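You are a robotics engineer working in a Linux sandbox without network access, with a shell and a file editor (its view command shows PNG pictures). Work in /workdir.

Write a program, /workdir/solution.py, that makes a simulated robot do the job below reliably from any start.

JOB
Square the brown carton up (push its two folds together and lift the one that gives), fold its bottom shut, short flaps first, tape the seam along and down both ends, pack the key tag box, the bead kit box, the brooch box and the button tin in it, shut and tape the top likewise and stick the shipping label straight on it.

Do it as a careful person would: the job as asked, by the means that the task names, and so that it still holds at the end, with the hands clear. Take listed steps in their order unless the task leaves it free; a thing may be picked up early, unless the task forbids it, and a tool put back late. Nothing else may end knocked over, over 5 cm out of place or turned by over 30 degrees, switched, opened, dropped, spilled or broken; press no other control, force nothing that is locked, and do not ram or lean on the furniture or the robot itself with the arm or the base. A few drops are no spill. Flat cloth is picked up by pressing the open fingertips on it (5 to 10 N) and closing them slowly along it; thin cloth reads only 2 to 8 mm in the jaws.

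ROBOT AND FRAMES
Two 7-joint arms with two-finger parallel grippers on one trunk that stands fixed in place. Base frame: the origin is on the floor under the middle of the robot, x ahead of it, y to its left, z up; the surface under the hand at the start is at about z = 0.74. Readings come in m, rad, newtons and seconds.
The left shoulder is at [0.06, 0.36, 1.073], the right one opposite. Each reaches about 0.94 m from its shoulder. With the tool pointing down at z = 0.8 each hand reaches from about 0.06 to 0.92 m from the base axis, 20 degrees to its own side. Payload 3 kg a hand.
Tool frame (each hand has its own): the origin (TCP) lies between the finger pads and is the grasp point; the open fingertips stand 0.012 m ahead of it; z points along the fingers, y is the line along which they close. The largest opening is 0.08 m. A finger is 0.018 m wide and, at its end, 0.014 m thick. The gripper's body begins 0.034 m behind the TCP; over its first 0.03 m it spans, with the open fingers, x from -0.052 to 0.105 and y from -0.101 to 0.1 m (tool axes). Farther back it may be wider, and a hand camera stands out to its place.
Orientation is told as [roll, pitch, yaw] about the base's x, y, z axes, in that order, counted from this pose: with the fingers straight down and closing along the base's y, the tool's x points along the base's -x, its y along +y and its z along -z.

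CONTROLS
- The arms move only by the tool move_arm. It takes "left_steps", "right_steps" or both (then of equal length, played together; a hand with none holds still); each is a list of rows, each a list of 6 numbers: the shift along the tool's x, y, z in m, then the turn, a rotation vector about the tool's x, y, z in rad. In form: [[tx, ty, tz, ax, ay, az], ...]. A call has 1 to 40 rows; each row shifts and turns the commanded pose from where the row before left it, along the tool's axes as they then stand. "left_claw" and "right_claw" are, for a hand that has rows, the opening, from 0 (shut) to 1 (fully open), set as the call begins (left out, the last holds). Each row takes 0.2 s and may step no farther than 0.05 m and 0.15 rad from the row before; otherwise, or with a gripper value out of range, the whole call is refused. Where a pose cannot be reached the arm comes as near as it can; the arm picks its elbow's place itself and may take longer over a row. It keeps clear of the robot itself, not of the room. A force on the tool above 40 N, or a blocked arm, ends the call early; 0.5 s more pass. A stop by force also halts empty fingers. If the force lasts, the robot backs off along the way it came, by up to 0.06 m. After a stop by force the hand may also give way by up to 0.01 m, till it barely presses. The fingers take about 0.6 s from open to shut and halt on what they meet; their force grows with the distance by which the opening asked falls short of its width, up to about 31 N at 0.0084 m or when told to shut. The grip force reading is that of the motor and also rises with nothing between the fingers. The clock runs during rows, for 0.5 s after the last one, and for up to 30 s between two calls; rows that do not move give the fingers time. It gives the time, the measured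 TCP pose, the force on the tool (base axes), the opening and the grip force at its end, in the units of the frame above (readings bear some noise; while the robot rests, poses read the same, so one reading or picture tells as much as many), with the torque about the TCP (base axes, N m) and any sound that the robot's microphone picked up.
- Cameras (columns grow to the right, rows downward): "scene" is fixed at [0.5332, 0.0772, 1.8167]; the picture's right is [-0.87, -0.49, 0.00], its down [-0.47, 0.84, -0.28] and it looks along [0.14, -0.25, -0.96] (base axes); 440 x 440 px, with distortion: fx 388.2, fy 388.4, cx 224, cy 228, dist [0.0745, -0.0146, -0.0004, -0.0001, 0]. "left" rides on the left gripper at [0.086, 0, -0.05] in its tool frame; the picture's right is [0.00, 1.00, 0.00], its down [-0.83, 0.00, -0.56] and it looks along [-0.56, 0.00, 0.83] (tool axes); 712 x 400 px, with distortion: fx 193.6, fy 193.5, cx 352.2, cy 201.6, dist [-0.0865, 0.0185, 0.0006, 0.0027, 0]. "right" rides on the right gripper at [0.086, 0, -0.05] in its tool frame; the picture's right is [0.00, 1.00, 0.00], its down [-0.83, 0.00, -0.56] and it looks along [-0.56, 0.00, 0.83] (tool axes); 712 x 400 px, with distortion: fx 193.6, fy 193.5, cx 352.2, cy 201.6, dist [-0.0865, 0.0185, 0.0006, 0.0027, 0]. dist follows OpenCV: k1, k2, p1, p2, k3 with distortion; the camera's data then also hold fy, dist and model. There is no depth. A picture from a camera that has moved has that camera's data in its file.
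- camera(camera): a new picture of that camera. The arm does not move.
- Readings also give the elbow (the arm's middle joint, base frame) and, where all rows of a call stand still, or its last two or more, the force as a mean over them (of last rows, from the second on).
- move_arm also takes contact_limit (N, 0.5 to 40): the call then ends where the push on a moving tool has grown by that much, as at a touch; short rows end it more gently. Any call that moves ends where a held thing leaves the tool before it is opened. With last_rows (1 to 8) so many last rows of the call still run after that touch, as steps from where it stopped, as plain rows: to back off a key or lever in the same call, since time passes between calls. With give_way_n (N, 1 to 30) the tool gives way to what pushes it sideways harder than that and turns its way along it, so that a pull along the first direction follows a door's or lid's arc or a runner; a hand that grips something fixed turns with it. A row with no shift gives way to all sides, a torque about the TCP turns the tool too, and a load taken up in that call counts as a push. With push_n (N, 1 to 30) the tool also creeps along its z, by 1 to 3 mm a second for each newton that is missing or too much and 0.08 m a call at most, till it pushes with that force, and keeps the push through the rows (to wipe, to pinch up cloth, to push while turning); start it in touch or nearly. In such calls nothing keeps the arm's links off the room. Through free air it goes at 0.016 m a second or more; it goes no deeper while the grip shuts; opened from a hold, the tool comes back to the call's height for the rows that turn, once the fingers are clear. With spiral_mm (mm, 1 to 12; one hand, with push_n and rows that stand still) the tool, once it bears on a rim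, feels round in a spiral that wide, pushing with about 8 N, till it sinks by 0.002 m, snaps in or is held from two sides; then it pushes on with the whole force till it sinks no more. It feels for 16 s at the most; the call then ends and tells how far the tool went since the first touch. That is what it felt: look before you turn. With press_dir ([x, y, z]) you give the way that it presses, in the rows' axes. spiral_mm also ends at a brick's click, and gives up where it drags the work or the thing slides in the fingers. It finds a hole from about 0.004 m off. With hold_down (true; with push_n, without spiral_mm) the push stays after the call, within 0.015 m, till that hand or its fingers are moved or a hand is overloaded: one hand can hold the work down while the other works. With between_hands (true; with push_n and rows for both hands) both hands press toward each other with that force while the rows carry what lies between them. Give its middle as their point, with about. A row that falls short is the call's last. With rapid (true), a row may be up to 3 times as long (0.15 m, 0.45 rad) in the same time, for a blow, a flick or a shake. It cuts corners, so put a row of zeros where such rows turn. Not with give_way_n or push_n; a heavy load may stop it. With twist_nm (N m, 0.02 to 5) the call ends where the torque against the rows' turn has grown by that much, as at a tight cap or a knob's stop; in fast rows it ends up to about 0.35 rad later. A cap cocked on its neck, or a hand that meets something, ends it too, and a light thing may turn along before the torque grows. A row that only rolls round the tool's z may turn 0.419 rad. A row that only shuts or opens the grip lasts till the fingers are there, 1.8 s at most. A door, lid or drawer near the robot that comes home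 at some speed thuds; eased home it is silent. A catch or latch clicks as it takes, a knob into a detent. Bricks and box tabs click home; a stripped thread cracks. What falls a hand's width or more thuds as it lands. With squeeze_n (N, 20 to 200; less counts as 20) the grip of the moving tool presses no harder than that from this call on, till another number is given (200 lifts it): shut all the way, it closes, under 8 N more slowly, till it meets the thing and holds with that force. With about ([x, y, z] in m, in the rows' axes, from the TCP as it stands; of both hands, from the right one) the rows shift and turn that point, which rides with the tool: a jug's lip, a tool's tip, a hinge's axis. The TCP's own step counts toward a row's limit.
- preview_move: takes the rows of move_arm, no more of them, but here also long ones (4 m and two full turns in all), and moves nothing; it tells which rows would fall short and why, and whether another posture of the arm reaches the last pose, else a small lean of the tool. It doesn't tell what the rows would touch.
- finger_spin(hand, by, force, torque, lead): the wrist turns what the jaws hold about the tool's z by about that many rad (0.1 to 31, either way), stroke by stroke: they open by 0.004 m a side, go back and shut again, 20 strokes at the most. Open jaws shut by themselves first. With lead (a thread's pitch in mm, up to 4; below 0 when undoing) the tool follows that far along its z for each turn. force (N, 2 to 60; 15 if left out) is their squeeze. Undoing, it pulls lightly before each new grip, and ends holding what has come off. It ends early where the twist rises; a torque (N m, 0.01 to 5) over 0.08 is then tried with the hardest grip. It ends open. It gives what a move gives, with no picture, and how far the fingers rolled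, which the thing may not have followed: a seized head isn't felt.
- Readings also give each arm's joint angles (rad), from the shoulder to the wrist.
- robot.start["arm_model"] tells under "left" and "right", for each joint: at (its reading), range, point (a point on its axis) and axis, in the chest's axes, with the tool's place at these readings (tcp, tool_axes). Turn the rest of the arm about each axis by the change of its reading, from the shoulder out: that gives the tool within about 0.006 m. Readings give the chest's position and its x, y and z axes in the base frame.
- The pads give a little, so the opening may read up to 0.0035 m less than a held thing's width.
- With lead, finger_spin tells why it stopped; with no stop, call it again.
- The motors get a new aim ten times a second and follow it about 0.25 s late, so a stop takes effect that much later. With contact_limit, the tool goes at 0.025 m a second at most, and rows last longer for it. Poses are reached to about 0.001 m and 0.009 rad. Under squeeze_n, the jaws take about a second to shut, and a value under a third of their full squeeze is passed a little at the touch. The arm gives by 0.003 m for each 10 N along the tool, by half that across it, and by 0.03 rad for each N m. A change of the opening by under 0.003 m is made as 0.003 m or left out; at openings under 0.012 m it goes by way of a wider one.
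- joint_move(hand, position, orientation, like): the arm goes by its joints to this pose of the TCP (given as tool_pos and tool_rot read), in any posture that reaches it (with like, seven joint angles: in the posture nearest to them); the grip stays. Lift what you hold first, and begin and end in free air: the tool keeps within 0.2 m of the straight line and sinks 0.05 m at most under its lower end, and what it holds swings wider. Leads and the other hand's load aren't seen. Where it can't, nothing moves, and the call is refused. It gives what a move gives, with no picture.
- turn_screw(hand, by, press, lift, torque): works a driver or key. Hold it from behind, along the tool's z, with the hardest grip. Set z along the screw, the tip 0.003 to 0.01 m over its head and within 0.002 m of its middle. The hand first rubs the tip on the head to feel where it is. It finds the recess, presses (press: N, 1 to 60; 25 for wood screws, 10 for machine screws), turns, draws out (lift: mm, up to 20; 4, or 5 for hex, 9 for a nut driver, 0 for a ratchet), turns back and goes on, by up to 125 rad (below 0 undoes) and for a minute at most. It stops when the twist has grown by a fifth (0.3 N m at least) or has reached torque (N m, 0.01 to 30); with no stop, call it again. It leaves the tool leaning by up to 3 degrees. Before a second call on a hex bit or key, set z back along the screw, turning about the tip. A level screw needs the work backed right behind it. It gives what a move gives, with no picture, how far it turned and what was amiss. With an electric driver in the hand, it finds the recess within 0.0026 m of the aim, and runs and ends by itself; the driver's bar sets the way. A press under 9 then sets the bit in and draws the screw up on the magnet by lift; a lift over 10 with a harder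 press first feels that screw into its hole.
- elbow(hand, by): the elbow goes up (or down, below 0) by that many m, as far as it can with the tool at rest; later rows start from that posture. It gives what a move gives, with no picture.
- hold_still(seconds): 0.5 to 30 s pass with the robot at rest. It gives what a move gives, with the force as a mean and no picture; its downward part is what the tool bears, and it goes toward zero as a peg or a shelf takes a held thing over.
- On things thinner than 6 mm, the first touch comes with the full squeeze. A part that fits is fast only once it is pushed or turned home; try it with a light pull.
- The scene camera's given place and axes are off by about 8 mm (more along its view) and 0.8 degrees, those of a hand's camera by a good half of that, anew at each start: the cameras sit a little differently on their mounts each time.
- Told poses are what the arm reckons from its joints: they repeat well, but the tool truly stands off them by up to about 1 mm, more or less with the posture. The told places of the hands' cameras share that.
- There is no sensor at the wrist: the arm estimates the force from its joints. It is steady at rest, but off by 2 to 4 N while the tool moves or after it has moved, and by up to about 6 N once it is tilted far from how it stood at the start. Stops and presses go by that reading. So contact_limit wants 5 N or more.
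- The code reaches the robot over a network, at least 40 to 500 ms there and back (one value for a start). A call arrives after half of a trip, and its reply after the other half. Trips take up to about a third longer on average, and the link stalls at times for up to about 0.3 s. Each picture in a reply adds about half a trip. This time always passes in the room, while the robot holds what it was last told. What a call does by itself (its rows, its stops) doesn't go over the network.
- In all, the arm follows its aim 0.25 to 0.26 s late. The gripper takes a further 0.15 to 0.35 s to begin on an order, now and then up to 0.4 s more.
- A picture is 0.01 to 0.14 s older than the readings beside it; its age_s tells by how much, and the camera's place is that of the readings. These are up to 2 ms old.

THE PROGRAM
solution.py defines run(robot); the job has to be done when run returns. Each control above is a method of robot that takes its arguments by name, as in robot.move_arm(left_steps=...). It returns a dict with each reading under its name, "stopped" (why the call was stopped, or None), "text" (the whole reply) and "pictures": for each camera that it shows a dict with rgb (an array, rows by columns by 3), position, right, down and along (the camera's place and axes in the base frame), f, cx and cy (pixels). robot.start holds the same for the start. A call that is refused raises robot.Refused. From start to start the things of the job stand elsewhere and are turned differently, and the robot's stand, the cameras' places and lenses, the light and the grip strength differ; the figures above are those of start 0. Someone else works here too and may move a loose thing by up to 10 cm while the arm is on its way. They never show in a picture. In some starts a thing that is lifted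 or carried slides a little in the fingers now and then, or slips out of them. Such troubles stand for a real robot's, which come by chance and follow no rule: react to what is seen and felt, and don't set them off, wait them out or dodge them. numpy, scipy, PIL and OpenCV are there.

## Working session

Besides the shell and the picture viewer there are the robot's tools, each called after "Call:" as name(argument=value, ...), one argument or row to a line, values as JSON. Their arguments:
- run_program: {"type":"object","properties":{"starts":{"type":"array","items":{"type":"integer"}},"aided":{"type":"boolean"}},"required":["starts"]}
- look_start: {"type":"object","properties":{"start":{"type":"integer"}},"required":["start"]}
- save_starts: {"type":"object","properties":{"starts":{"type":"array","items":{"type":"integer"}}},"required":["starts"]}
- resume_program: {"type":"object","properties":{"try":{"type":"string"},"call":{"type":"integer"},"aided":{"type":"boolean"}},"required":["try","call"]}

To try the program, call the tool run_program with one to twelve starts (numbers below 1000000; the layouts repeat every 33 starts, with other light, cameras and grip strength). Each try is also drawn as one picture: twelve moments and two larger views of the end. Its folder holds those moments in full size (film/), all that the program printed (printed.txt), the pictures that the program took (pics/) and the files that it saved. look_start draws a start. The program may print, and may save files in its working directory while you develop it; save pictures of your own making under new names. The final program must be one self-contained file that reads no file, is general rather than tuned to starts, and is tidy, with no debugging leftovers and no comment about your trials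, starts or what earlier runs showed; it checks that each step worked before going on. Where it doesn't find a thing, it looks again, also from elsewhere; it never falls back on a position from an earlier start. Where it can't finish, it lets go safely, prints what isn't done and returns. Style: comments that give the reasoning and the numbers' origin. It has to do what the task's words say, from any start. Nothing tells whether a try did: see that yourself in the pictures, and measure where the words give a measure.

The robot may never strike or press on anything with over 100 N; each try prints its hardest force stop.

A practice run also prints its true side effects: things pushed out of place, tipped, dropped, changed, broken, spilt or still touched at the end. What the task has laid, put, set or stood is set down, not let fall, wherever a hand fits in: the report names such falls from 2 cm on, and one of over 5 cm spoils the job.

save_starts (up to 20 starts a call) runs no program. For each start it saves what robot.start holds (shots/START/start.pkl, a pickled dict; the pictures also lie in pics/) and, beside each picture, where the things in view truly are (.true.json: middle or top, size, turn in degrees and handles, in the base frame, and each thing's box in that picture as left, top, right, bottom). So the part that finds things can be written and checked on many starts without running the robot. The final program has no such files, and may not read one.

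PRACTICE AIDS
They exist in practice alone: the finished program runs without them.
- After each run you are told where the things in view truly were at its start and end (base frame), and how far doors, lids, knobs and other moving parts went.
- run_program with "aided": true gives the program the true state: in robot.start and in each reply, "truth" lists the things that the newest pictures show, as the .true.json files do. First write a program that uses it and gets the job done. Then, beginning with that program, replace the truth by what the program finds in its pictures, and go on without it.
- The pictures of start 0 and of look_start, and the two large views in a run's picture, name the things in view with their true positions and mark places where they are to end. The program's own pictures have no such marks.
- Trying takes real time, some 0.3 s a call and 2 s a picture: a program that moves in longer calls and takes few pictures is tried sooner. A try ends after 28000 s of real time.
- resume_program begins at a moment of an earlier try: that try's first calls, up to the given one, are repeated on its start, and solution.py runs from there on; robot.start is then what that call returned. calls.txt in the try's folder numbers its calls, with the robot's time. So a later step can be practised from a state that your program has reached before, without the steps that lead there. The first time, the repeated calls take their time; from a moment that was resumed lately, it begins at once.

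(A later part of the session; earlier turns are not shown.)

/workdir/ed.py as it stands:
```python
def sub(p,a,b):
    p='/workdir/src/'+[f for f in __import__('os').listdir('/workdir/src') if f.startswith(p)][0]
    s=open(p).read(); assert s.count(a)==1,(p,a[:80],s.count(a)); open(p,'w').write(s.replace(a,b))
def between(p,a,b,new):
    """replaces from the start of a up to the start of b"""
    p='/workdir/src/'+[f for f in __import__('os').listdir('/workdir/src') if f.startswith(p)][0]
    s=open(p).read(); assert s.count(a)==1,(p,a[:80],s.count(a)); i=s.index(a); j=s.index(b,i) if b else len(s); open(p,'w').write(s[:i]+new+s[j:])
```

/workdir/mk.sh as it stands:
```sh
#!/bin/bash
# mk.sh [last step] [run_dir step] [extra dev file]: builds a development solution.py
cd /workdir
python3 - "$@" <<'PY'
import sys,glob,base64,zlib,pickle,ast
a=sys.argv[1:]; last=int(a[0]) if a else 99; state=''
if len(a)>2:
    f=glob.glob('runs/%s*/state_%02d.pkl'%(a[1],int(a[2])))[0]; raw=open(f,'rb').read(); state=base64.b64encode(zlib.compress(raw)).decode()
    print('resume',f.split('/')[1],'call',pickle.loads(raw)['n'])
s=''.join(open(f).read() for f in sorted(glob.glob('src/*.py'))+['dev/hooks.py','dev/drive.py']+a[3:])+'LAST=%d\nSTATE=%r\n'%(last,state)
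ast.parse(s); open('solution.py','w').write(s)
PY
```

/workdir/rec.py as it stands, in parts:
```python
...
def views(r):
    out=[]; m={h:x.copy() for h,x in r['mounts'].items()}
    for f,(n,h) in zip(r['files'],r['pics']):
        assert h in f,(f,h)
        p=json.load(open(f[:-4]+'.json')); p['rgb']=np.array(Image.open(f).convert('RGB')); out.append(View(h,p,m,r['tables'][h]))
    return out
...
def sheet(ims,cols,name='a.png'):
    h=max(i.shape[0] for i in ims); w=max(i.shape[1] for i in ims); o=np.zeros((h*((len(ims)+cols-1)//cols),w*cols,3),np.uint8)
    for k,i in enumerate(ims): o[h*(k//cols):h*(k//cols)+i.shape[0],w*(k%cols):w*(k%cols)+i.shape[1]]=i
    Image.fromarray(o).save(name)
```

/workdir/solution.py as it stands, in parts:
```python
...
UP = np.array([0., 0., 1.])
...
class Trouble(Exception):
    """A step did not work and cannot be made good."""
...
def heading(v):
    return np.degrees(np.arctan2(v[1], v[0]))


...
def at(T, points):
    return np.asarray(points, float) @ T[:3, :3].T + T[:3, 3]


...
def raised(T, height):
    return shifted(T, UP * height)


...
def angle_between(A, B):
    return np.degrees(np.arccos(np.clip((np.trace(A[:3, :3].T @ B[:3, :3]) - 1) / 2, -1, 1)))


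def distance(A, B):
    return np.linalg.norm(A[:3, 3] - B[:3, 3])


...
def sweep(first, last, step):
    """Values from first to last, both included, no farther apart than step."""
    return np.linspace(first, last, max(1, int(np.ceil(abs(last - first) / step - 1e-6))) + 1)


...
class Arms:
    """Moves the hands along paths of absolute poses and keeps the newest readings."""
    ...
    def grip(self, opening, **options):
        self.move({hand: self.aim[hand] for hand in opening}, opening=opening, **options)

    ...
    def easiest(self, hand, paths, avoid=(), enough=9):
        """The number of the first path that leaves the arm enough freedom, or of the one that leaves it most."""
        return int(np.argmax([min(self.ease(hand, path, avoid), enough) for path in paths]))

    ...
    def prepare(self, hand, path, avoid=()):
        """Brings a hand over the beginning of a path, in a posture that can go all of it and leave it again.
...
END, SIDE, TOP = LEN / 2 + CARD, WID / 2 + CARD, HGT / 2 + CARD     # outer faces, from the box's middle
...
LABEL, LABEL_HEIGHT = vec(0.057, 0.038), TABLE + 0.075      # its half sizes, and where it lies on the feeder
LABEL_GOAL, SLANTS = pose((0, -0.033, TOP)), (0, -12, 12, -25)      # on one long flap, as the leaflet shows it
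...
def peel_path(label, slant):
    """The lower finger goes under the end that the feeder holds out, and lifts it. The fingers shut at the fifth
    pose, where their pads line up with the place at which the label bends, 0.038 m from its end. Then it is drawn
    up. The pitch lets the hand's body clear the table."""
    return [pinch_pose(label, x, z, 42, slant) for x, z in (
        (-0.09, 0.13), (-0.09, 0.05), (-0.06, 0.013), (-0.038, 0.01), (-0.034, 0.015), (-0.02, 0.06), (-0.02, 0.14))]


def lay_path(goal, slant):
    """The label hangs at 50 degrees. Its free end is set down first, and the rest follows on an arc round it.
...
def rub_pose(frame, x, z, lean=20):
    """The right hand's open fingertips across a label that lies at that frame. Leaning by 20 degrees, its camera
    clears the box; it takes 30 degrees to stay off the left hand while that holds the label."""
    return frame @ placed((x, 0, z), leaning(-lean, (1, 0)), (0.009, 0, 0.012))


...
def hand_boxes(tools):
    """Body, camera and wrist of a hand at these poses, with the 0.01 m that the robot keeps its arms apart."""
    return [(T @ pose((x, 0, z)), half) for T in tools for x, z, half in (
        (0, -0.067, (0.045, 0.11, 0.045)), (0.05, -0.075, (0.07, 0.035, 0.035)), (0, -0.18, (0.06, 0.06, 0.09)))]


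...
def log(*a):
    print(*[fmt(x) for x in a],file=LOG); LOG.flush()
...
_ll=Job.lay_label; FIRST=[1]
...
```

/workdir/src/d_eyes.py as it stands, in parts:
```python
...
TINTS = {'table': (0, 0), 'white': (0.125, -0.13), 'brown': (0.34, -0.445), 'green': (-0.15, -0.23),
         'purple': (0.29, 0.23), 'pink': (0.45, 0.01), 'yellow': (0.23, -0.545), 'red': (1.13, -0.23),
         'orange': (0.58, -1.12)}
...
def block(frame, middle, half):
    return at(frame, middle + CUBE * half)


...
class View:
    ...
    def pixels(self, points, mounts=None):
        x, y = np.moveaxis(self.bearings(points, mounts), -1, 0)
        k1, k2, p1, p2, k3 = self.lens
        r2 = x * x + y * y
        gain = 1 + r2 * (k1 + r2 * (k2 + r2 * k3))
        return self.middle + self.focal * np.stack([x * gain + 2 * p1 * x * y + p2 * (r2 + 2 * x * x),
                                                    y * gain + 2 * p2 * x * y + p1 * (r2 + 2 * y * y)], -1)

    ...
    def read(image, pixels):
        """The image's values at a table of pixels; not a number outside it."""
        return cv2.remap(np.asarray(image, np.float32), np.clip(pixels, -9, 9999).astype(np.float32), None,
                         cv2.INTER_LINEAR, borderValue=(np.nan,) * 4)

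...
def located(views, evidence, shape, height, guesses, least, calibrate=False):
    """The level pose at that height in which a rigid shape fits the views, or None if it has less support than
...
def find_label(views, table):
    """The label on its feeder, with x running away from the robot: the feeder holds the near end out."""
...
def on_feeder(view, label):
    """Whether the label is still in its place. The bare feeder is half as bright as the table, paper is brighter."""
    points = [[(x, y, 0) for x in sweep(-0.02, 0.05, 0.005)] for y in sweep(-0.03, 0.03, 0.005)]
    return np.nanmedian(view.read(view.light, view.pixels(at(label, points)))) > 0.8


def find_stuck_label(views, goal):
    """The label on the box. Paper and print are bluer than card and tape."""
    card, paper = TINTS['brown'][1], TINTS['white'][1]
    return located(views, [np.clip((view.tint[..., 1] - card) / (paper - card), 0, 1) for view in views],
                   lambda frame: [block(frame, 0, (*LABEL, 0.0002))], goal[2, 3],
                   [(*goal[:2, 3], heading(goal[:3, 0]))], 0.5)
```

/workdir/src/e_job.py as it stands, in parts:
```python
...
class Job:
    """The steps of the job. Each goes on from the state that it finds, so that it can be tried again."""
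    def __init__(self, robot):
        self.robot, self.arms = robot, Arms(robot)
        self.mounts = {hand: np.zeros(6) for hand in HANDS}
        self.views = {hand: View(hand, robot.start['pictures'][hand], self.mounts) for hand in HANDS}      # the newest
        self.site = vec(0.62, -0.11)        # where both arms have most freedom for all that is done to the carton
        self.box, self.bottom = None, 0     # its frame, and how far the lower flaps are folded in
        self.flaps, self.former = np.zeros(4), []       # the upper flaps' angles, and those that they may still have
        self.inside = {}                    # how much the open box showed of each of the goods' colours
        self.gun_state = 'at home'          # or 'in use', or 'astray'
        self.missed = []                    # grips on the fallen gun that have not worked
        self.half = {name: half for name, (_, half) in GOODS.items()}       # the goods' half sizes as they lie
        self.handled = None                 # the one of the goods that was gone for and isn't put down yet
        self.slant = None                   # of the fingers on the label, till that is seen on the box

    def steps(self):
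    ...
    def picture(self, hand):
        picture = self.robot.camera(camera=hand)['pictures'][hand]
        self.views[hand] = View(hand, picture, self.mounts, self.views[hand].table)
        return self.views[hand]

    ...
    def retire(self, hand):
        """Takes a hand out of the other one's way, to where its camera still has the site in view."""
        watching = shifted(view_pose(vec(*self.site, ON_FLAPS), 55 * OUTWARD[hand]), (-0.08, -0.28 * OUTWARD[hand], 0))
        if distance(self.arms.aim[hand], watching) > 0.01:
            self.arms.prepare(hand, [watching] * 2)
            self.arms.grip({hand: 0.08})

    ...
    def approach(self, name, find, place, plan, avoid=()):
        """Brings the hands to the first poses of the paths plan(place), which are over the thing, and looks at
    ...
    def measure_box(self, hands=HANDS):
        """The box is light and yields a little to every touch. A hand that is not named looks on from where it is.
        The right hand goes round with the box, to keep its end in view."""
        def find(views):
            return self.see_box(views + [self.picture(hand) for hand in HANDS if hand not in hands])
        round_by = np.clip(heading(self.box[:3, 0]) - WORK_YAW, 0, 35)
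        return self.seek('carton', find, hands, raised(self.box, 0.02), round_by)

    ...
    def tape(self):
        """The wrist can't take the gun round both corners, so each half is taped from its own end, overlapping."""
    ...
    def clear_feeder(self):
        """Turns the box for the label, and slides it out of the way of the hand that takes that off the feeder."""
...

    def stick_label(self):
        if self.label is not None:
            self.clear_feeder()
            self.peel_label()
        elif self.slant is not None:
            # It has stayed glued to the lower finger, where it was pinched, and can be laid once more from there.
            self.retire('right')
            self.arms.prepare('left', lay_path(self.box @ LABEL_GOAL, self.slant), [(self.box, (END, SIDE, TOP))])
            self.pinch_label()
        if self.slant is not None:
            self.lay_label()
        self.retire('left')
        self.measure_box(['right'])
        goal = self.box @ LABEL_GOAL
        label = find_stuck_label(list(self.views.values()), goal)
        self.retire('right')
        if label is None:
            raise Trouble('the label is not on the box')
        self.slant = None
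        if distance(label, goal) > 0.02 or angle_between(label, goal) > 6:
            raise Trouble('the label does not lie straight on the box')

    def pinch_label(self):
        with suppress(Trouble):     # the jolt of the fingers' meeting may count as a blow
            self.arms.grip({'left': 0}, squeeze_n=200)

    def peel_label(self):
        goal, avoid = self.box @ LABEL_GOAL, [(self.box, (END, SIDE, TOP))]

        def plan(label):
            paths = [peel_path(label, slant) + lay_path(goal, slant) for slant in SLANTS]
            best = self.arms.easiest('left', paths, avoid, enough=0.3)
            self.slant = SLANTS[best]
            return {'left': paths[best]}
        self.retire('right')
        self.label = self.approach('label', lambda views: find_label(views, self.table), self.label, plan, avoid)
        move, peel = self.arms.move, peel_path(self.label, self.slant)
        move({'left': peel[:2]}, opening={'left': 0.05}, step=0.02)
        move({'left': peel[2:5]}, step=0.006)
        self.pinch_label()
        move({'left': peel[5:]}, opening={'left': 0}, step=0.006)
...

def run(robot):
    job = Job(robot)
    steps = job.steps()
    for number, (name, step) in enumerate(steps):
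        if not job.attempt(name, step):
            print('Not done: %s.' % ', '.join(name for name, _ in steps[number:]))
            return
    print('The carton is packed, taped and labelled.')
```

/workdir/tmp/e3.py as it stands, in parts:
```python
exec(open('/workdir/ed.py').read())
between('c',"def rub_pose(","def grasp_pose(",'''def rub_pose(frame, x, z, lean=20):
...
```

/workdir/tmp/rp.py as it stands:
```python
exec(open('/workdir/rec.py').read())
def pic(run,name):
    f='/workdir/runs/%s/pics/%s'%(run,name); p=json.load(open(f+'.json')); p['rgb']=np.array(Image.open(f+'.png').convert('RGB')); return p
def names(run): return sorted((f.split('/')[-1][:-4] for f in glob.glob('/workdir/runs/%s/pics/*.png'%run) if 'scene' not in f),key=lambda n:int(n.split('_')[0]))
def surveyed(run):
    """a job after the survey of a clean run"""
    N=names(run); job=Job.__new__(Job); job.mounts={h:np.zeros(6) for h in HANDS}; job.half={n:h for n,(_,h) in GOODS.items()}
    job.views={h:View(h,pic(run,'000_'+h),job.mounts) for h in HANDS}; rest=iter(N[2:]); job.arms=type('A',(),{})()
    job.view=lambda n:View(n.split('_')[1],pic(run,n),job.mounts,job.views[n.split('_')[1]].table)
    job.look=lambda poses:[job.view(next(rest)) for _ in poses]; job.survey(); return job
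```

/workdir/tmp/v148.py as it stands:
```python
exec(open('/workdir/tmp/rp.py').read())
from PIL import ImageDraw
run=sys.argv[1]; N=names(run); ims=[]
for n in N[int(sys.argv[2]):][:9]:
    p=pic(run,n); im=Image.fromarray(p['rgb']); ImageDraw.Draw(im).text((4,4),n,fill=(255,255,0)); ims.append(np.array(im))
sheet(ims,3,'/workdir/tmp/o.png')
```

View /workdir/tmp/o.png

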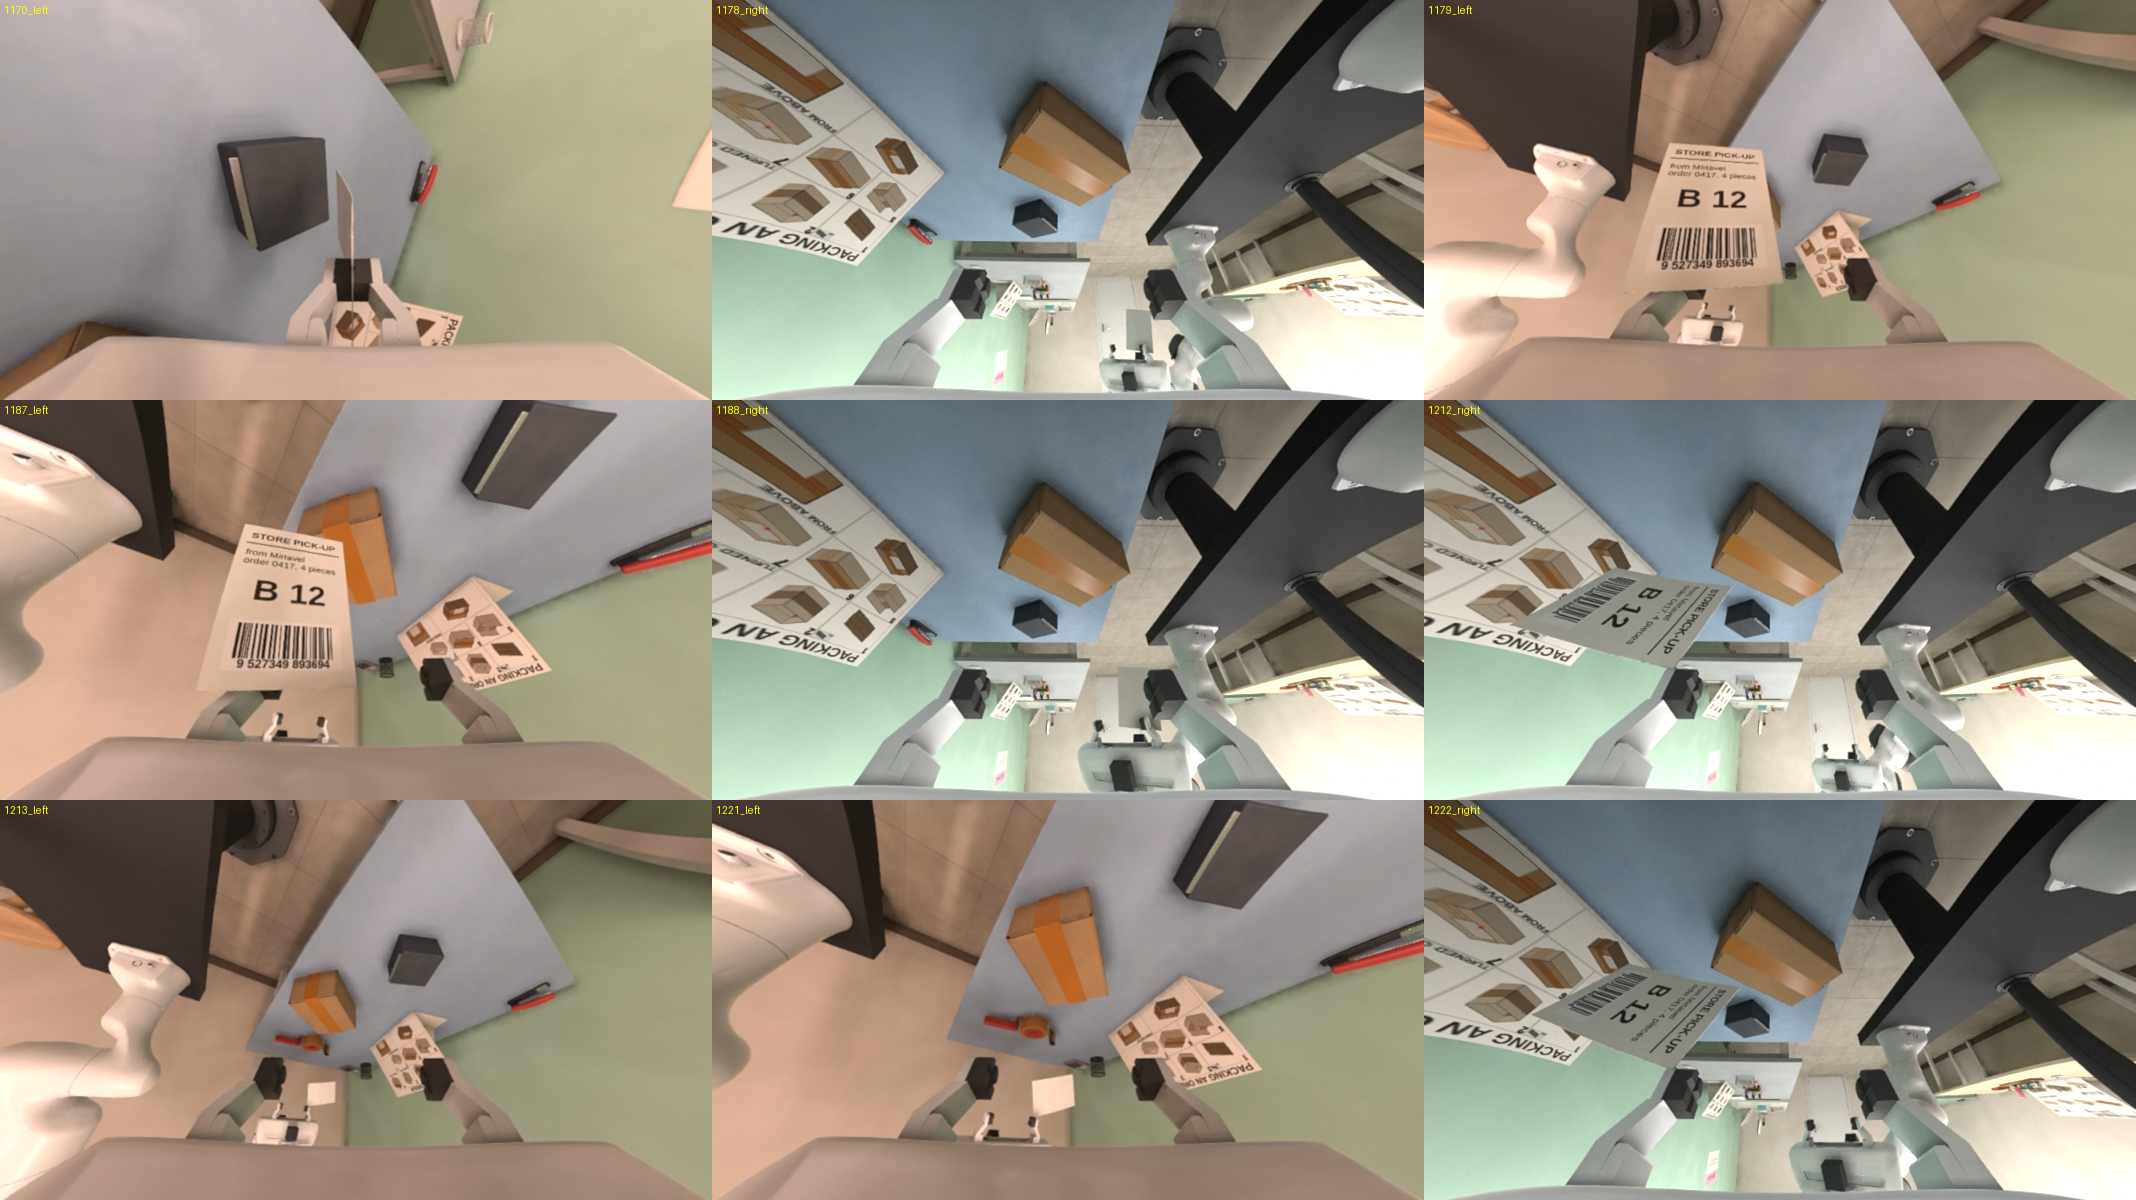

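```bash
cd /workdir; cat > tmp/e4.py <<'EOF'
exec(open('/workdir/ed.py').read())
sub('e',"""        self.slant = None                   # of the fingers on the label, till that is seen on the box
""","")
between('e',"    def stick_label(self):","def run(robot):",'''    def stick_label(self):
        if self.label is not None:
            self.clear_feeder()
            self.lay_label(self.peel_label())
        self.retire('left')
        self.measure_box(['right'])
        goal = self.box @ LABEL_GOAL
        label = find_stuck_label(list(self.views.values()), goal)
        self.retire('right')
        if label is None or distance(label, goal) > 0.02 or angle_between(label, goal) > 6:
            raise Trouble('the label does not lie straight on the box')

    def pinch_label(self):
        with suppress(Trouble):     # the jolt of the fingers' meeting may count as a blow
            self.arms.grip({'left': 0}, squeeze_n=200)

    def peel_label(self):
        """Takes the label off the feeder with the left hand, and gives the fingers' slant on it."""
        goal, avoid, chosen = self.box @ LABEL_GOAL, [(self.box, (END, SIDE, TOP))], []

        def plan(label):
            paths = [peel_path(label, slant) + lay_path(goal, slant) for slant in SLANTS]
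            best = self.arms.easiest('left', paths, avoid, enough=0.3)
            chosen.append(SLANTS[best])
            return {'left': paths[best]}
        self.retire('right')
        self.label = self.approach('label', lambda views: find_label(views, self.table), self.label, plan, avoid)
        move, peel = self.arms.move, peel_path(self.label, chosen[-1])
        move({'left': peel[:2]}, opening={'left': 0.05}, step=0.02)
        move({'left': peel[2:5]}, step=0.006)
        self.pinch_label()
        move({'left': peel[5:]}, opening={'left': 0}, step=0.006)
        if on_feeder(self.picture('left'), self.label):
            raise Trouble('the label has stayed on the feeder')
        self.label = None
        return chosen[-1]

    def lay_label(self, slant):
        """The right hand holds the label down while the left one draws its fingers off, and then presses it all on."""
        move, goal = self.arms.move, self.box @ LABEL_GOAL
        lay = lay_path(goal, slant)
        hold = [rub_pose(goal, x, z, 30) for x, z in ((0.1, 0.05), (0.055, 0.025), (0.039, 0.006))]
        for _ in range(3):
            move({'left': lay[:2]}, opening={'left': 0}, step=0.02)
            move({'left': lay[2:-2]}, step=0.005)
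            self.arms.prepare('right', hold, hand_boxes(lay[-3:]))
            move({'right': hold[0]}, opening={'right': 0.04})
            move({'right': hold[1:]}, step=0.012)
            # The force may be read 4 N too high, and of 14 N enough is left for the glue.
            height = 0.006 - self.feel('right', -UP, 14, 0.0004, 0.024)
            self.arms.grip({'left': 0.012}, dwell=5)
            move({'left': lay[-2]}, step=0.003)
            move({'left': lay[-1]}, step=0.015)
            if on_box(self.picture('left'), goal):
                break
            self.pinch_label()      # it has stayed glued to the lower finger, and is still between the pads
            move({'right': hold[::-1]}, step=0.02)
        self.retire('left')
        presses = [rub_pose(goal, x, z) for x in sweep(0.02, -0.048, 0.018) for z in (0.012, height, height, 0.012)]
        move({'right': [raised(hold[-1], 0.006)] + presses}, step=0.006)


''')
between('d',"def find_stuck_label(","",'''def paper_on_card(view):
    """Paper and print are bluer than card and tape."""
    card, paper = TINTS['brown'][1], TINTS['white'][1]
    return np.clip((view.tint[..., 1] - card) / (paper - card), 0, 1)


def on_box(view, goal):
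    """Whether the half of the label that the right hand doesn't hide has stayed on the box."""
    points = [[(x, y, 0) for x in sweep(-0.04, 0.005, 0.005)] for y in sweep(-0.025, 0.025, 0.005)]
    return np.nanmean(view.read(paper_on_card(view), view.pixels(at(goal, points)))) > 0.5


def find_stuck_label(views, goal):
    return located(views, [paper_on_card(view) for view in views], lambda frame: [block(frame, 0, (*LABEL, 0.0002))],
                   goal[2, 3], [(*goal[:2, 3], heading(goal[:3, 0]))], 0.5)
''')
EOF
python3 tmp/e4.py; tail -c 300 src/d_eyes.py | cat -A | tail -3; head -c 100 src/e_job.py | cat -A | head -4
cat > dev/lab4.py <<'EOF'
_mv=Arms.move; FAKE=[0]; _ll=Job.lay_label; _feel=Job.feel; _ob=on_box; _arr=Arms.arrive
def ll(self,slant):
    FAKE[0]=FAKES; return _ll(self,slant)
def mv(self,paths,*a,**k):
    if FAKE[0] and 'left' in paths and paths['left'] is not self.aim['left']:
        p=paths['left']; paths={'left':raised(p,0.06) if isinstance(p,np.ndarray) else [raised(T,0.06) for T in p]}
    if FAKE[0] and 'right' in paths and self.aim['right'][2,3]<0.93: return False
    return _mv(self,paths,*a,**k)
def feel(self,*a): return 0 if FAKE[0] else _feel(self,*a)
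def on_box(view,goal):
    r=_ob(view,goal); FAKE[0]=0
    log('  ONBOX',r,np.nanmean(view.read(paper_on_card(view),view.pixels(at(goal,[[(x,y,0) for x in sweep(-0.04,0.005,0.005)] for y in sweep(-0.025,0.025,0.005)])))).item()); return r
Job.lay_label=ll; Arms.move=mv; Job.feel=feel; FAKES=1; GIVE_UP=1
EOF
./mk.sh 10 144_start116 10 dev/lab4.py; grep -n "^FAILS=\|^GIVE_UP\|GIVE_UP=" solution.py
```

```text
def find_stuck_label(views, goal):$
    return located(views, [paper_on_card(view) for view in views], lambda frame: [block(frame, 0, (*LABEL, 0.0002))],$
                   goal[2, 3], [(*goal[:2, 3], heading(goal[:3, 0]))], 0.5)$
$
$
# ---------------------------------------------------------------- the job$
$
resume 144_start116 call 1086
2301:FAILS=[]; GIVE_UP=3
2317:Job.lay_label=ll; Arms.move=mv; Job.feel=feel; FAKES=1; GIVE_UP=1
```

Call:
resume_program(
  try="144_start116",
  call=1086,
  aided=true,
)

```text
start 116: the program ran to its end; ended at 2652 s after 66 calls; force stops 0; side effects: none; picture: runs/149_start116/film.png
truly, at the start (base frame, m): brown carton middle [0.719, -0.185, 0.742], turned -95.0 degrees; key tag box middle [0.54, -0.035, 0.754], turned 29.0 degrees; brown carton inside top [0.674, -0.181, 0.818], turned -95.0 degrees; bead kit box middle [0.464, 0.138, 0.757], turned 68.0 degrees; brooch box middle [0.554, 0.152, 0.756], turned 80.0 degrees; button tin middle [0.684, 0.034, 0.754], turned -147.0 degrees; shipping label middle [0.657, 0.158, 0.815], turned -63.0 degrees; brown carton front bottom flap middle [0.63, -0.177, 0.742], turned to 0.0 degrees (shut 90.0, open 0.0); brown carton left bottom flap middle [0.637, -0.143, 0.748], turned to 0.0 degrees (shut 90.0, open 0.0); brown carton back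 bottom flap middle [0.617, -0.327, 0.751], turned to 0.0 degrees (shut 90.0, open 0.0); label feeder middle [0.68, 0.17, 0.777], turned -63.0 degrees; brown carton right bottom flap middle [0.618, -0.362, 0.744], turned to -0.0 degrees (shut 90.0, open 0.0); brown carton left wall middle [0.722, -0.15, 0.748], turned to 2.0 degrees (shut 90.0, open 0.0); brown carton back wall middle [0.705, -0.335, 0.751], turned to 178.0 degrees (shut 90.0, open 0.0); brown carton right wall middle [0.702, -0.37, 0.744], turned to 2.0 degrees (shut 90.0, open 0.0); brown carton left top flap middle [0.807, -0.158, 0.748], turned to 0.0 degrees (shut 90.0, open 0.0)
truly, at the end (base frame, m): brown carton middle [0.629, -0.078, 0.792], turned -39.0 degrees; shipping label middle [0.443, 0.04, 0.74], turned 173.0 degrees
truly, parts that move: brown carton front bottom flap turns from 90 (shut) to 0 (open) degrees: 0 at the start, 0 to 0 on the way, 0 at the end; brown carton left bottom flap turns from 90 (shut) to 0 (open) degrees: 0 at the start, 0 to 89.7 on the way, 89.7 at the end; brown carton back bottom flap turns from 90 (shut) to 0 (open) degrees: 0 at the start, 0 to 0 on the way, 0 at the end; brown carton right bottom flap turns from 90 (shut) to 0 (open) degrees: -0 at the start, -0 to -0 on the way, -0 at the end; brown carton left wall turns from 90 (shut) to 0 (open) degrees: 2 at the start, 2 to 89.5 on the way, 89.5 at the end; brown carton back wall turns from 90 (shut) to 0 (open) degrees: 178 at the start, 90.5 to 178 on the way, 90.5 at the end; brown carton right wall turns from 90 (shut) to 0 (open) degrees: 2 at the start, 2 to 89.5 on the way, 89.5 at the end; brown carton left top flap turns from 90 (shut) to 0 (open) degrees: 0 at the start, 0 to 90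 on the way, 90 at the end
GAVE UP labelling Trouble('the label does not lie straight on the box')
```

```bash
cd /workdir; cat runs/149_start116/log.txt | sed 's/ q\[[^]]*\]//g; s/>> hardest.*//'| cut -c1-200;  python3 tmp/v148.py 149_start116 -6
```

```text
STEP 10 labelling call 1088 t2505 site [0.58 -0.14]
#1089 t2507  R [0.581 -0.323 1.108] F[0.5 0.8 0.2] w0.0800 
#1090 t2513 joint_move R [0.395 -0.57 1.16] F[0.9 -0.5 0.9] w0.0800 
#1091 t2514  R [0.395 -0.57 1.16] F[0.9 -0.5 0.8] w0.0800 
#1092 t2517  L [0.572 0.112 1.1] F[-0.7 -1.9 0] w0.0800 
#1093 t2518  L [0.571 0.111 0.952] F[1.1 -0.4 2.2] w0.0800 
  SEE#1094 label at [0.658 0.159 27.07] e 0.6 1.3 0.1 s0.92
#1095 t2521  L [0.57 0.112 0.872] F[1.8 0.7 0.1] w0.0501 
#1096 t2524  L [0.621 0.137 0.838] F[0.4 -2.2 0] w0.0501 
#1097 t2526  L [0.621 0.136 0.841] F[-2.7 -3.4 6.7] w0.0003 
#1098 t2531  L [0.634 0.144 0.961] F[0 -1.4 -0.5] w0.0003 
  CHECK#1099 on_feeder False 0.41
#1100 t2536  L [0.551 -0.158 0.997] F[0.9 -1 -1.1] w0.0003 
#1101 t2540  L [0.528 -0.139 0.933] F[-0.2 -0.6 0.2] w0.0003 
#1102 t2544  R [0.629 -0.228 1.1] F[1.5 -1.5 0.5] w0.0800 
#1103 t2545  R [0.638 -0.227 0.91] F[1.6 0.3 0.6] w0.0400 
#1104 t2547  L [0.528 -0.139 0.934] F[-0.1 -1.3 0.7] w0.0123 
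#1105 t2551  L [0.502 -0.116 0.935] F[1.8 -2 0.1] w0.0123 
#1106 t2553  L [0.44 -0.066 1.014] F[0 0 -2.1] w0.0123 
  ONBOX False 0.02917
#1108 t2555  L [0.439 -0.066 1.014] F[0.5 -0.5 -1.8] w0.0000 
#1109 t2557  R [0.638 -0.227 0.911] F[1.6 0.5 1] w0.0400 
#1110 t2560  L [0.551 -0.157 0.937] F[-1.1 1.6 0.1] w0.0000 
#1111 t2564  L [0.528 -0.138 0.874] F[-0.5 1.8 0.2] w0.0000 
#1112 t2566  R [0.628 -0.227 1.1] F[1.5 0.4 0.9] w0.0400 
#1113 t2568  R [0.638 -0.226 0.91] F[1.8 -0.7 0.5] w0.0400 
#1114 t2570  R [0.59 -0.188 0.866] F[0.6 0.7 -0.4] w0.0400 
#1115 t2571  R [0.59 -0.188 0.867] F[0.6 1.1 -0.6] w0.0400 
#1116 t2573  R [0.59 -0.188 0.863] F[0.2 0.6 0.4] w0.0400 
#1117 t2574  R [0.59 -0.187 0.859] F[0.6 0.9 2.2] w0.0400 
#1118 t2575  R [0.59 -0.187 0.859] F[-1.8 0.1 11.1] w0.0400 
#1119 t2577  R [0.59 -0.187 0.859] F[-2.8 -0.2 14.1] w0.0400 
#1120 t2579  L [0.528 -0.138 0.873] F[-1.5 1.1 -0.7] w0.0120 
#1121 t2582  L [0.501 -0.116 0.874] F[1.1 -0.1 -0.4] w0.0120 
#1122 t2585  L [0.439 -0.065 0.954] F[0.7 1.6 -1.7] w0.0120 
  ONBOX False 0.02919
#1124 t2586  L [0.438 -0.065 0.954] F[0.8 2 -1.6] w0.0000 
#1125 t2588  R [0.638 -0.227 0.91] F[1.1 0.2 0] w0.0400 
#1126 t2591  L [0.55 -0.155 0.936] F[-1.8 -1.5 -0.8] w0.0000 
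#1127 t2595  L [0.527 -0.137 0.873] F[1.4 1.1 -1.2] w0.0000 
#1128 t2597  R [0.628 -0.227 1.1] F[1.1 1 -0.1] w0.0400 
#1129 t2599  R [0.637 -0.226 0.91] F[0.8 0.5 0.5] w0.0400 
#1130 t2602  R [0.59 -0.188 0.867] F[1.4 -0.7 -0.6] w0.0400 
#1131 t2603  R [0.59 -0.188 0.867] F[1.4 -0.6 -0.6] w0.0400 
#1132 t2604  R [0.59 -0.188 0.862] F[2 -0.1 1.1] w0.0400 
#1133 t2605  R [0.59 -0.188 0.859] F[1 -0.1 2.6] w0.0400 
#1134 t2607  R [0.59 -0.188 0.859] F[-1.5 -1 12] w0.0400 
#1135 t2609  L [0.528 -0.137 0.873] F[-0.4 1.2 -0.7] w0.0120 
#1136 t2612  L [0.501 -0.114 0.874] F[0.8 -1.4 0] w0.0120 
#1137 t2614  L [0.438 -0.063 0.954] F[-1.1 0.1 -1.1] w0.0120 
  ONBOX False 0.04069
#1139 t2616  L [0.438 -0.064 0.954] F[-1.1 0.1 -1.1] w0.0000 
#1140 t2618  R [0.637 -0.226 0.91] F[2.1 0.2 0.6] w0.0400 
#1141 t2620  L [0.438 -0.064 1.098] F[0 1.5 -1.4] w0.0000 
#1142 t2625 joint_move L [0.395 0.29 1.16] F[-1.1 -0.2 -0.9] w0.0000 
#1143 t2627  L [0.395 0.29 1.16] F[-1.2 -0.4 -1.3] w0.0798 
#1144 t2635  R [0.547 -0.152 0.858] F[-5.3 -1 13.8] w0.0404 
#1145 t2641  R [0.521 -0.131 0.872] F[3.7 1.7 0.1] w0.0400 
#1146 t2644  R [0.582 -0.322 1.106] F[1 1.2 1.3] w0.0400 
#1147 t2646  R [0.582 -0.322 1.106] F[0.4 0.3 0.9] w0.0800 
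  SEE#1149 box at [0.582 -0.139 -38.866] skew -2 flaps [86 90 92 93] e 0.5 -1.0 -1.6 s0.80 true z0.792 [90 90 90 90] walls [90 90 90]
  CHECK#1149 find_stuck_label NONE s0.10
#1150 t2650  R [0.396 -0.569 1.16] F[1 1.3 0.3] w0.0800 
#1151 t2652  R [0.395 -0.57 1.16] F[1.1 1.1 0.8] w0.0800 
FAILED labelling Trouble('the label does not lie straight on the box') stick_label:2066 < watched:2290
  TRUTH#1152  carton [0.629, -0.078, 0.792] yaw -39.0 tilt 90
GAVE UP
```

```bash
cd /workdir; grep -h "find_stuck_label" runs/1[0-4]*/log.txt | sed 's/.*find_stuck_label//' | sort -k2 | tr '\n' ';'; python3 - <<'EOF'
exec(open('/workdir/tmp/rp.py').read())
from PIL import ImageDraw
ims=[]
for run,ns in (('149_start116',None),('144_start116',['1166_left','1190_left','1197_left'])):
    N=names(run)
    for n in ns or N[-6:-3]:
        p=pic(run,n); im=Image.fromarray(p['rgb']); ImageDraw.Draw(im).text((4,4),run+' '+n,fill=(255,255,0)); ims.append(np.array(im))
sheet(ims,3,'/workdir/tmp/o.png')
EOF
```

```text
 off [-0 -0.001] 0.6 s0.60; off [-0 -0.003] 0.2 s0.72; off [-0.001 -0.002] 0.5 s0.75; off [-0.001 -0.004] 0.6 s0.64; off [-0.001 -0.006] 1.1 s0.62; off [-0.002 -0.004] 0.8 s0.71; off [-0.002 -0.005] 0.3 s0.69; off [-0.003 -0.001] 0.9 s0.61; off [-0.003 -0.003] 0.2 s0.57; off [-0.003 -0.003] 0.5 s0.56; off [-0.003 -0.004] 0.9 s0.74; off [-0.003 -0.005] 0.1 s0.70; off [-0.004 -0.001] 1.4 s0.70; off [-0.004 -0.002] 0.7 s0.71; off [-0.004 -0.003] 0.4 s0.64; off [-0.004 -0.003] 0.6 s0.78; off [-0.004 -0.004] 1.0 s0.63; off [-0.004 0.001] 0.2 s0.72; off [-0.004 0.001] 0.3 s0.72; off [-0.004 0.002] 0.7 s0.79; off [-0.004 0] 0.8 s0.71; off [-0.005 -0.003] 0.8 s0.68; off [-0.005 -0] 0.1 s0.74; off [-0.005 -0] 0.4 s0.70; off [-0.006 -0.002] 1.4 s0.69; off [-0.006 -0.004] 0.5 s0.72; off [-0.006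 -0] 0.8 s0.79; off [-0.007 -0.002] 0.1 s0.72; off [-0.007 -0.002] 0.1 s0.79; off [-0.007 -0.006] 0.9 s0.71; off [-0.008 -0.004] 1.5 s0.48; off [-0.008 -0.005] 0.3 s0.67; off [0.001 -0.003] 0.2 s0.73; off [0.002 -0.001] 1.3 s0.80; off [0.004 -0.001] 0.6 s0.66; off [0.004 -0.003] 0.3 s0.78; off [0.004 0.001] 0.5 s0.70; off [0.005 -0] 1.0 s0.68; off [0.008 -0.001] -0.1 s0.69; off [0.008 -0.003] 0.9 s0.68; NONE s0.00; NONE s0.00; NONE s0.00; NONE s0.00; NONE s0.10; NONE s0.10; NONE s0.11;
```

View /workdir/tmp/o.png

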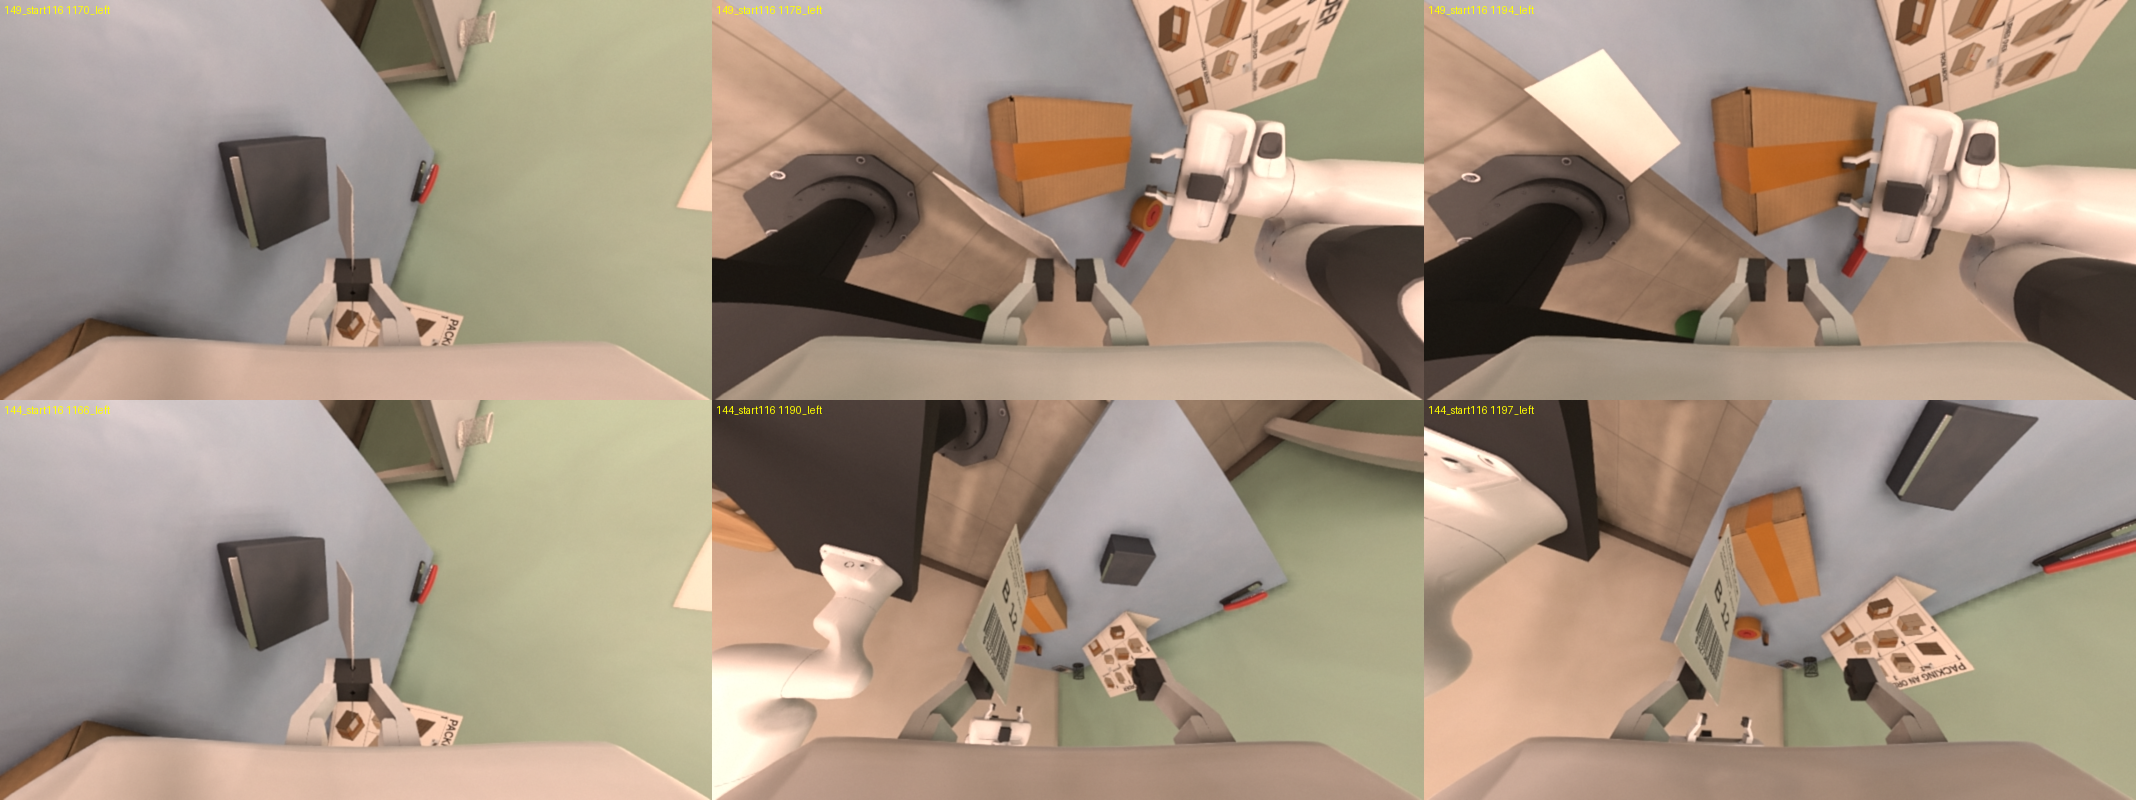

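```bash
cd /workdir; python3 - <<'EOF'
exec(open('/workdir/ed.py').read())
sub('e',"distance(label, goal) > 0.02 or","distance(label, goal) > 0.03 or")
EOF
cat > dev/lab4.py <<'EOF'
_ob=on_box
def on_box(view,goal):
    r=_ob(view,goal)
    log('  ONBOX',r,np.nanmean(view.read(paper_on_card(view),view.pixels(at(goal,[[(x,y,0) for x in sweep(-0.04,0.005,0.005)] for y in sweep(-0.025,0.025,0.005)])))).item()); return r
GIVE_UP=1
EOF
./mk.sh 10 144_start116 10 dev/lab4.py
```

```text
resume 144_start116 call 1086
```

Call:
resume_program(
  try="144_start116",
  call=1086,
  aided=true,
)

```text
start 116: the program ran to its end; ended at 2597 s after 38 calls; force stops 0; side effects: none; picture: runs/150_start116/film.png
truly, at the start (base frame, m): brown carton middle [0.719, -0.185, 0.742], turned -95.0 degrees; key tag box middle [0.54, -0.035, 0.754], turned 29.0 degrees; brown carton inside top [0.674, -0.181, 0.818], turned -95.0 degrees; bead kit box middle [0.464, 0.138, 0.757], turned 68.0 degrees; brooch box middle [0.554, 0.152, 0.756], turned 80.0 degrees; button tin middle [0.684, 0.034, 0.754], turned -147.0 degrees; shipping label middle [0.657, 0.158, 0.815], turned -63.0 degrees; brown carton front bottom flap middle [0.63, -0.177, 0.742], turned to 0.0 degrees (shut 90.0, open 0.0); brown carton left bottom flap middle [0.637, -0.143, 0.748], turned to 0.0 degrees (shut 90.0, open 0.0); brown carton back bottom flap middle [0.617, -0.327, 0.751], turned to 0.0 degrees (shut 90.0, open 0.0); label feeder middle [0.68, 0.17, 0.777], turned -63.0 degrees; brown carton right bottom flap middle [0.618, -0.362, 0.744], turned to -0.0 degrees (shut 90.0, open 0.0); brown carton left wall middle [0.722, -0.15, 0.748], turned to 2.0 degrees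 (shut 90.0, open 0.0); brown carton back wall middle [0.705, -0.335, 0.751], turned to 178.0 degrees (shut 90.0, open 0.0); brown carton right wall middle [0.702, -0.37, 0.744], turned to 2.0 degrees (shut 90.0, open 0.0); brown carton left top flap middle [0.807, -0.158, 0.748], turned to 0.0 degrees (shut 90.0, open 0.0)
truly, at the end (base frame, m): brown carton middle [0.627, -0.075, 0.792], turned -39.0 degrees; shipping label middle [0.565, -0.166, 0.845], turned -129.0 degrees
truly, parts that move: brown carton front bottom flap turns from 90 (shut) to 0 (open) degrees: 0 at the start, 0 to 0 on the way, 0 at the end; brown carton left bottom flap turns from 90 (shut) to 0 (open) degrees: 0 at the start, 0 to 89.7 on the way, 89.7 at the end; brown carton back bottom flap turns from 90 (shut) to 0 (open) degrees: 0 at the start, 0 to 0 on the way, 0 at the end; brown carton right bottom flap turns from 90 (shut) to 0 (open) degrees: -0 at the start, -0 to -0 on the way, -0 at the end; brown carton left wall turns from 90 (shut) to 0 (open) degrees: 2 at the start, 2 to 89.5 on the way, 89.5 at the end; brown carton back wall turns from 90 (shut) to 0 (open) degrees: 178 at the start, 90.5 to 178 on the way, 90.5 at the end; brown carton right wall turns from 90 (shut) to 0 (open) degrees: 2 at the start, 2 to 89.5 on the way, 89.5 at the end; brown carton left top flap turns from 90 (shut) to 0 (open) degrees: 0 at the start, 0 to 90 on the way, 90 at the end
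```

```bash
cd /workdir; cat runs/150_start116/log.txt | sed 's/ q\[[^]]*\]//g; s/>> hardest.*//'| cut -c1-200 | tail -28;  python3 tmp/v148.py 150_start116 -3
```

```text
#1098 t2531  L [0.634 0.145 0.962] F[-0.1 -0.2 -1.3] w0.0003 
  CHECK#1099 on_feeder False 0.41
#1100 t2536  L [0.551 -0.158 0.937] F[-0.5 0 -1.1] w0.0003 
#1101 t2540  L [0.53 -0.14 0.877] F[2.4 -0.8 8.2] w0.0003 
#1102 t2544  R [0.628 -0.227 1.1] F[2.1 0.8 0.1] w0.0800 
#1103 t2546  R [0.638 -0.226 0.911] F[1.1 0.8 0.6] w0.0400 
#1104 t2548  R [0.591 -0.188 0.867] F[1.4 -0.1 0.9] w0.0400 
#1105 t2549  R [0.591 -0.188 0.867] F[1.2 0.5 1.3] w0.0400 
#1106 t2550  R [0.591 -0.188 0.863] F[2.2 0.5 0.6] w0.0400 
#1107 t2552  R [0.591 -0.188 0.86] F[0.3 -0.1 5.6] w0.0400 
#1108 t2553  R [0.591 -0.188 0.86] F[-2 -0.3 13.7] w0.0400 
#1109 t2555  R [0.591 -0.188 0.86] F[-2.7 -0.5 15.3] w0.0400 
#1110 t2558  L [0.529 -0.139 0.878] F[0.5 -0.9 -0.1] w0.0122 
#1111 t2561  L [0.501 -0.117 0.875] F[1 -0.9 -0.7] w0.0122 
#1112 t2563  L [0.439 -0.066 0.954] F[-0.1 0 -2] w0.0122 
  ONBOX True 0.9938
#1114 t2566  L [0.438 -0.066 1.098] F[-0.1 1.6 -1.2] w0.0122 
#1115 t2572 joint_move L [0.395 0.29 1.16] F[0.2 0.9 -0.9] w0.0122 
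#1116 t2574  L [0.395 0.29 1.16] F[0 1.2 -1.3] w0.0800 
#1117 t2582  R [0.547 -0.153 0.867] F[2.5 1 0.2] w0.0400 
#1118 t2588  R [0.521 -0.132 0.872] F[0.8 0.2 -0.3] w0.0400 
#1119 t2592  R [0.583 -0.323 1.107] F[1 0.8 0.5] w0.0400 
#1120 t2593  R [0.583 -0.322 1.107] F[0.9 0.5 0.4] w0.0800 
  SEE#1122 box at [0.579 -0.137 -39.013] skew -2 flaps [86 91 91 92] e 0.1 -1.1 -1.7 s0.78 true z0.792 [90 90 90 90] walls [90 90 90]
  CHECK#1122 find_stuck_label off [0.008 -0.001] -0.1 s0.70
#1123 t2596  R [0.395 -0.57 1.161] F[2.5 0.3 0.6] w0.0800 
#1124 t2597  R [0.395 -0.57 1.161] F[1.7 0.6 0.4] w0.0800 
DONE t2597
```

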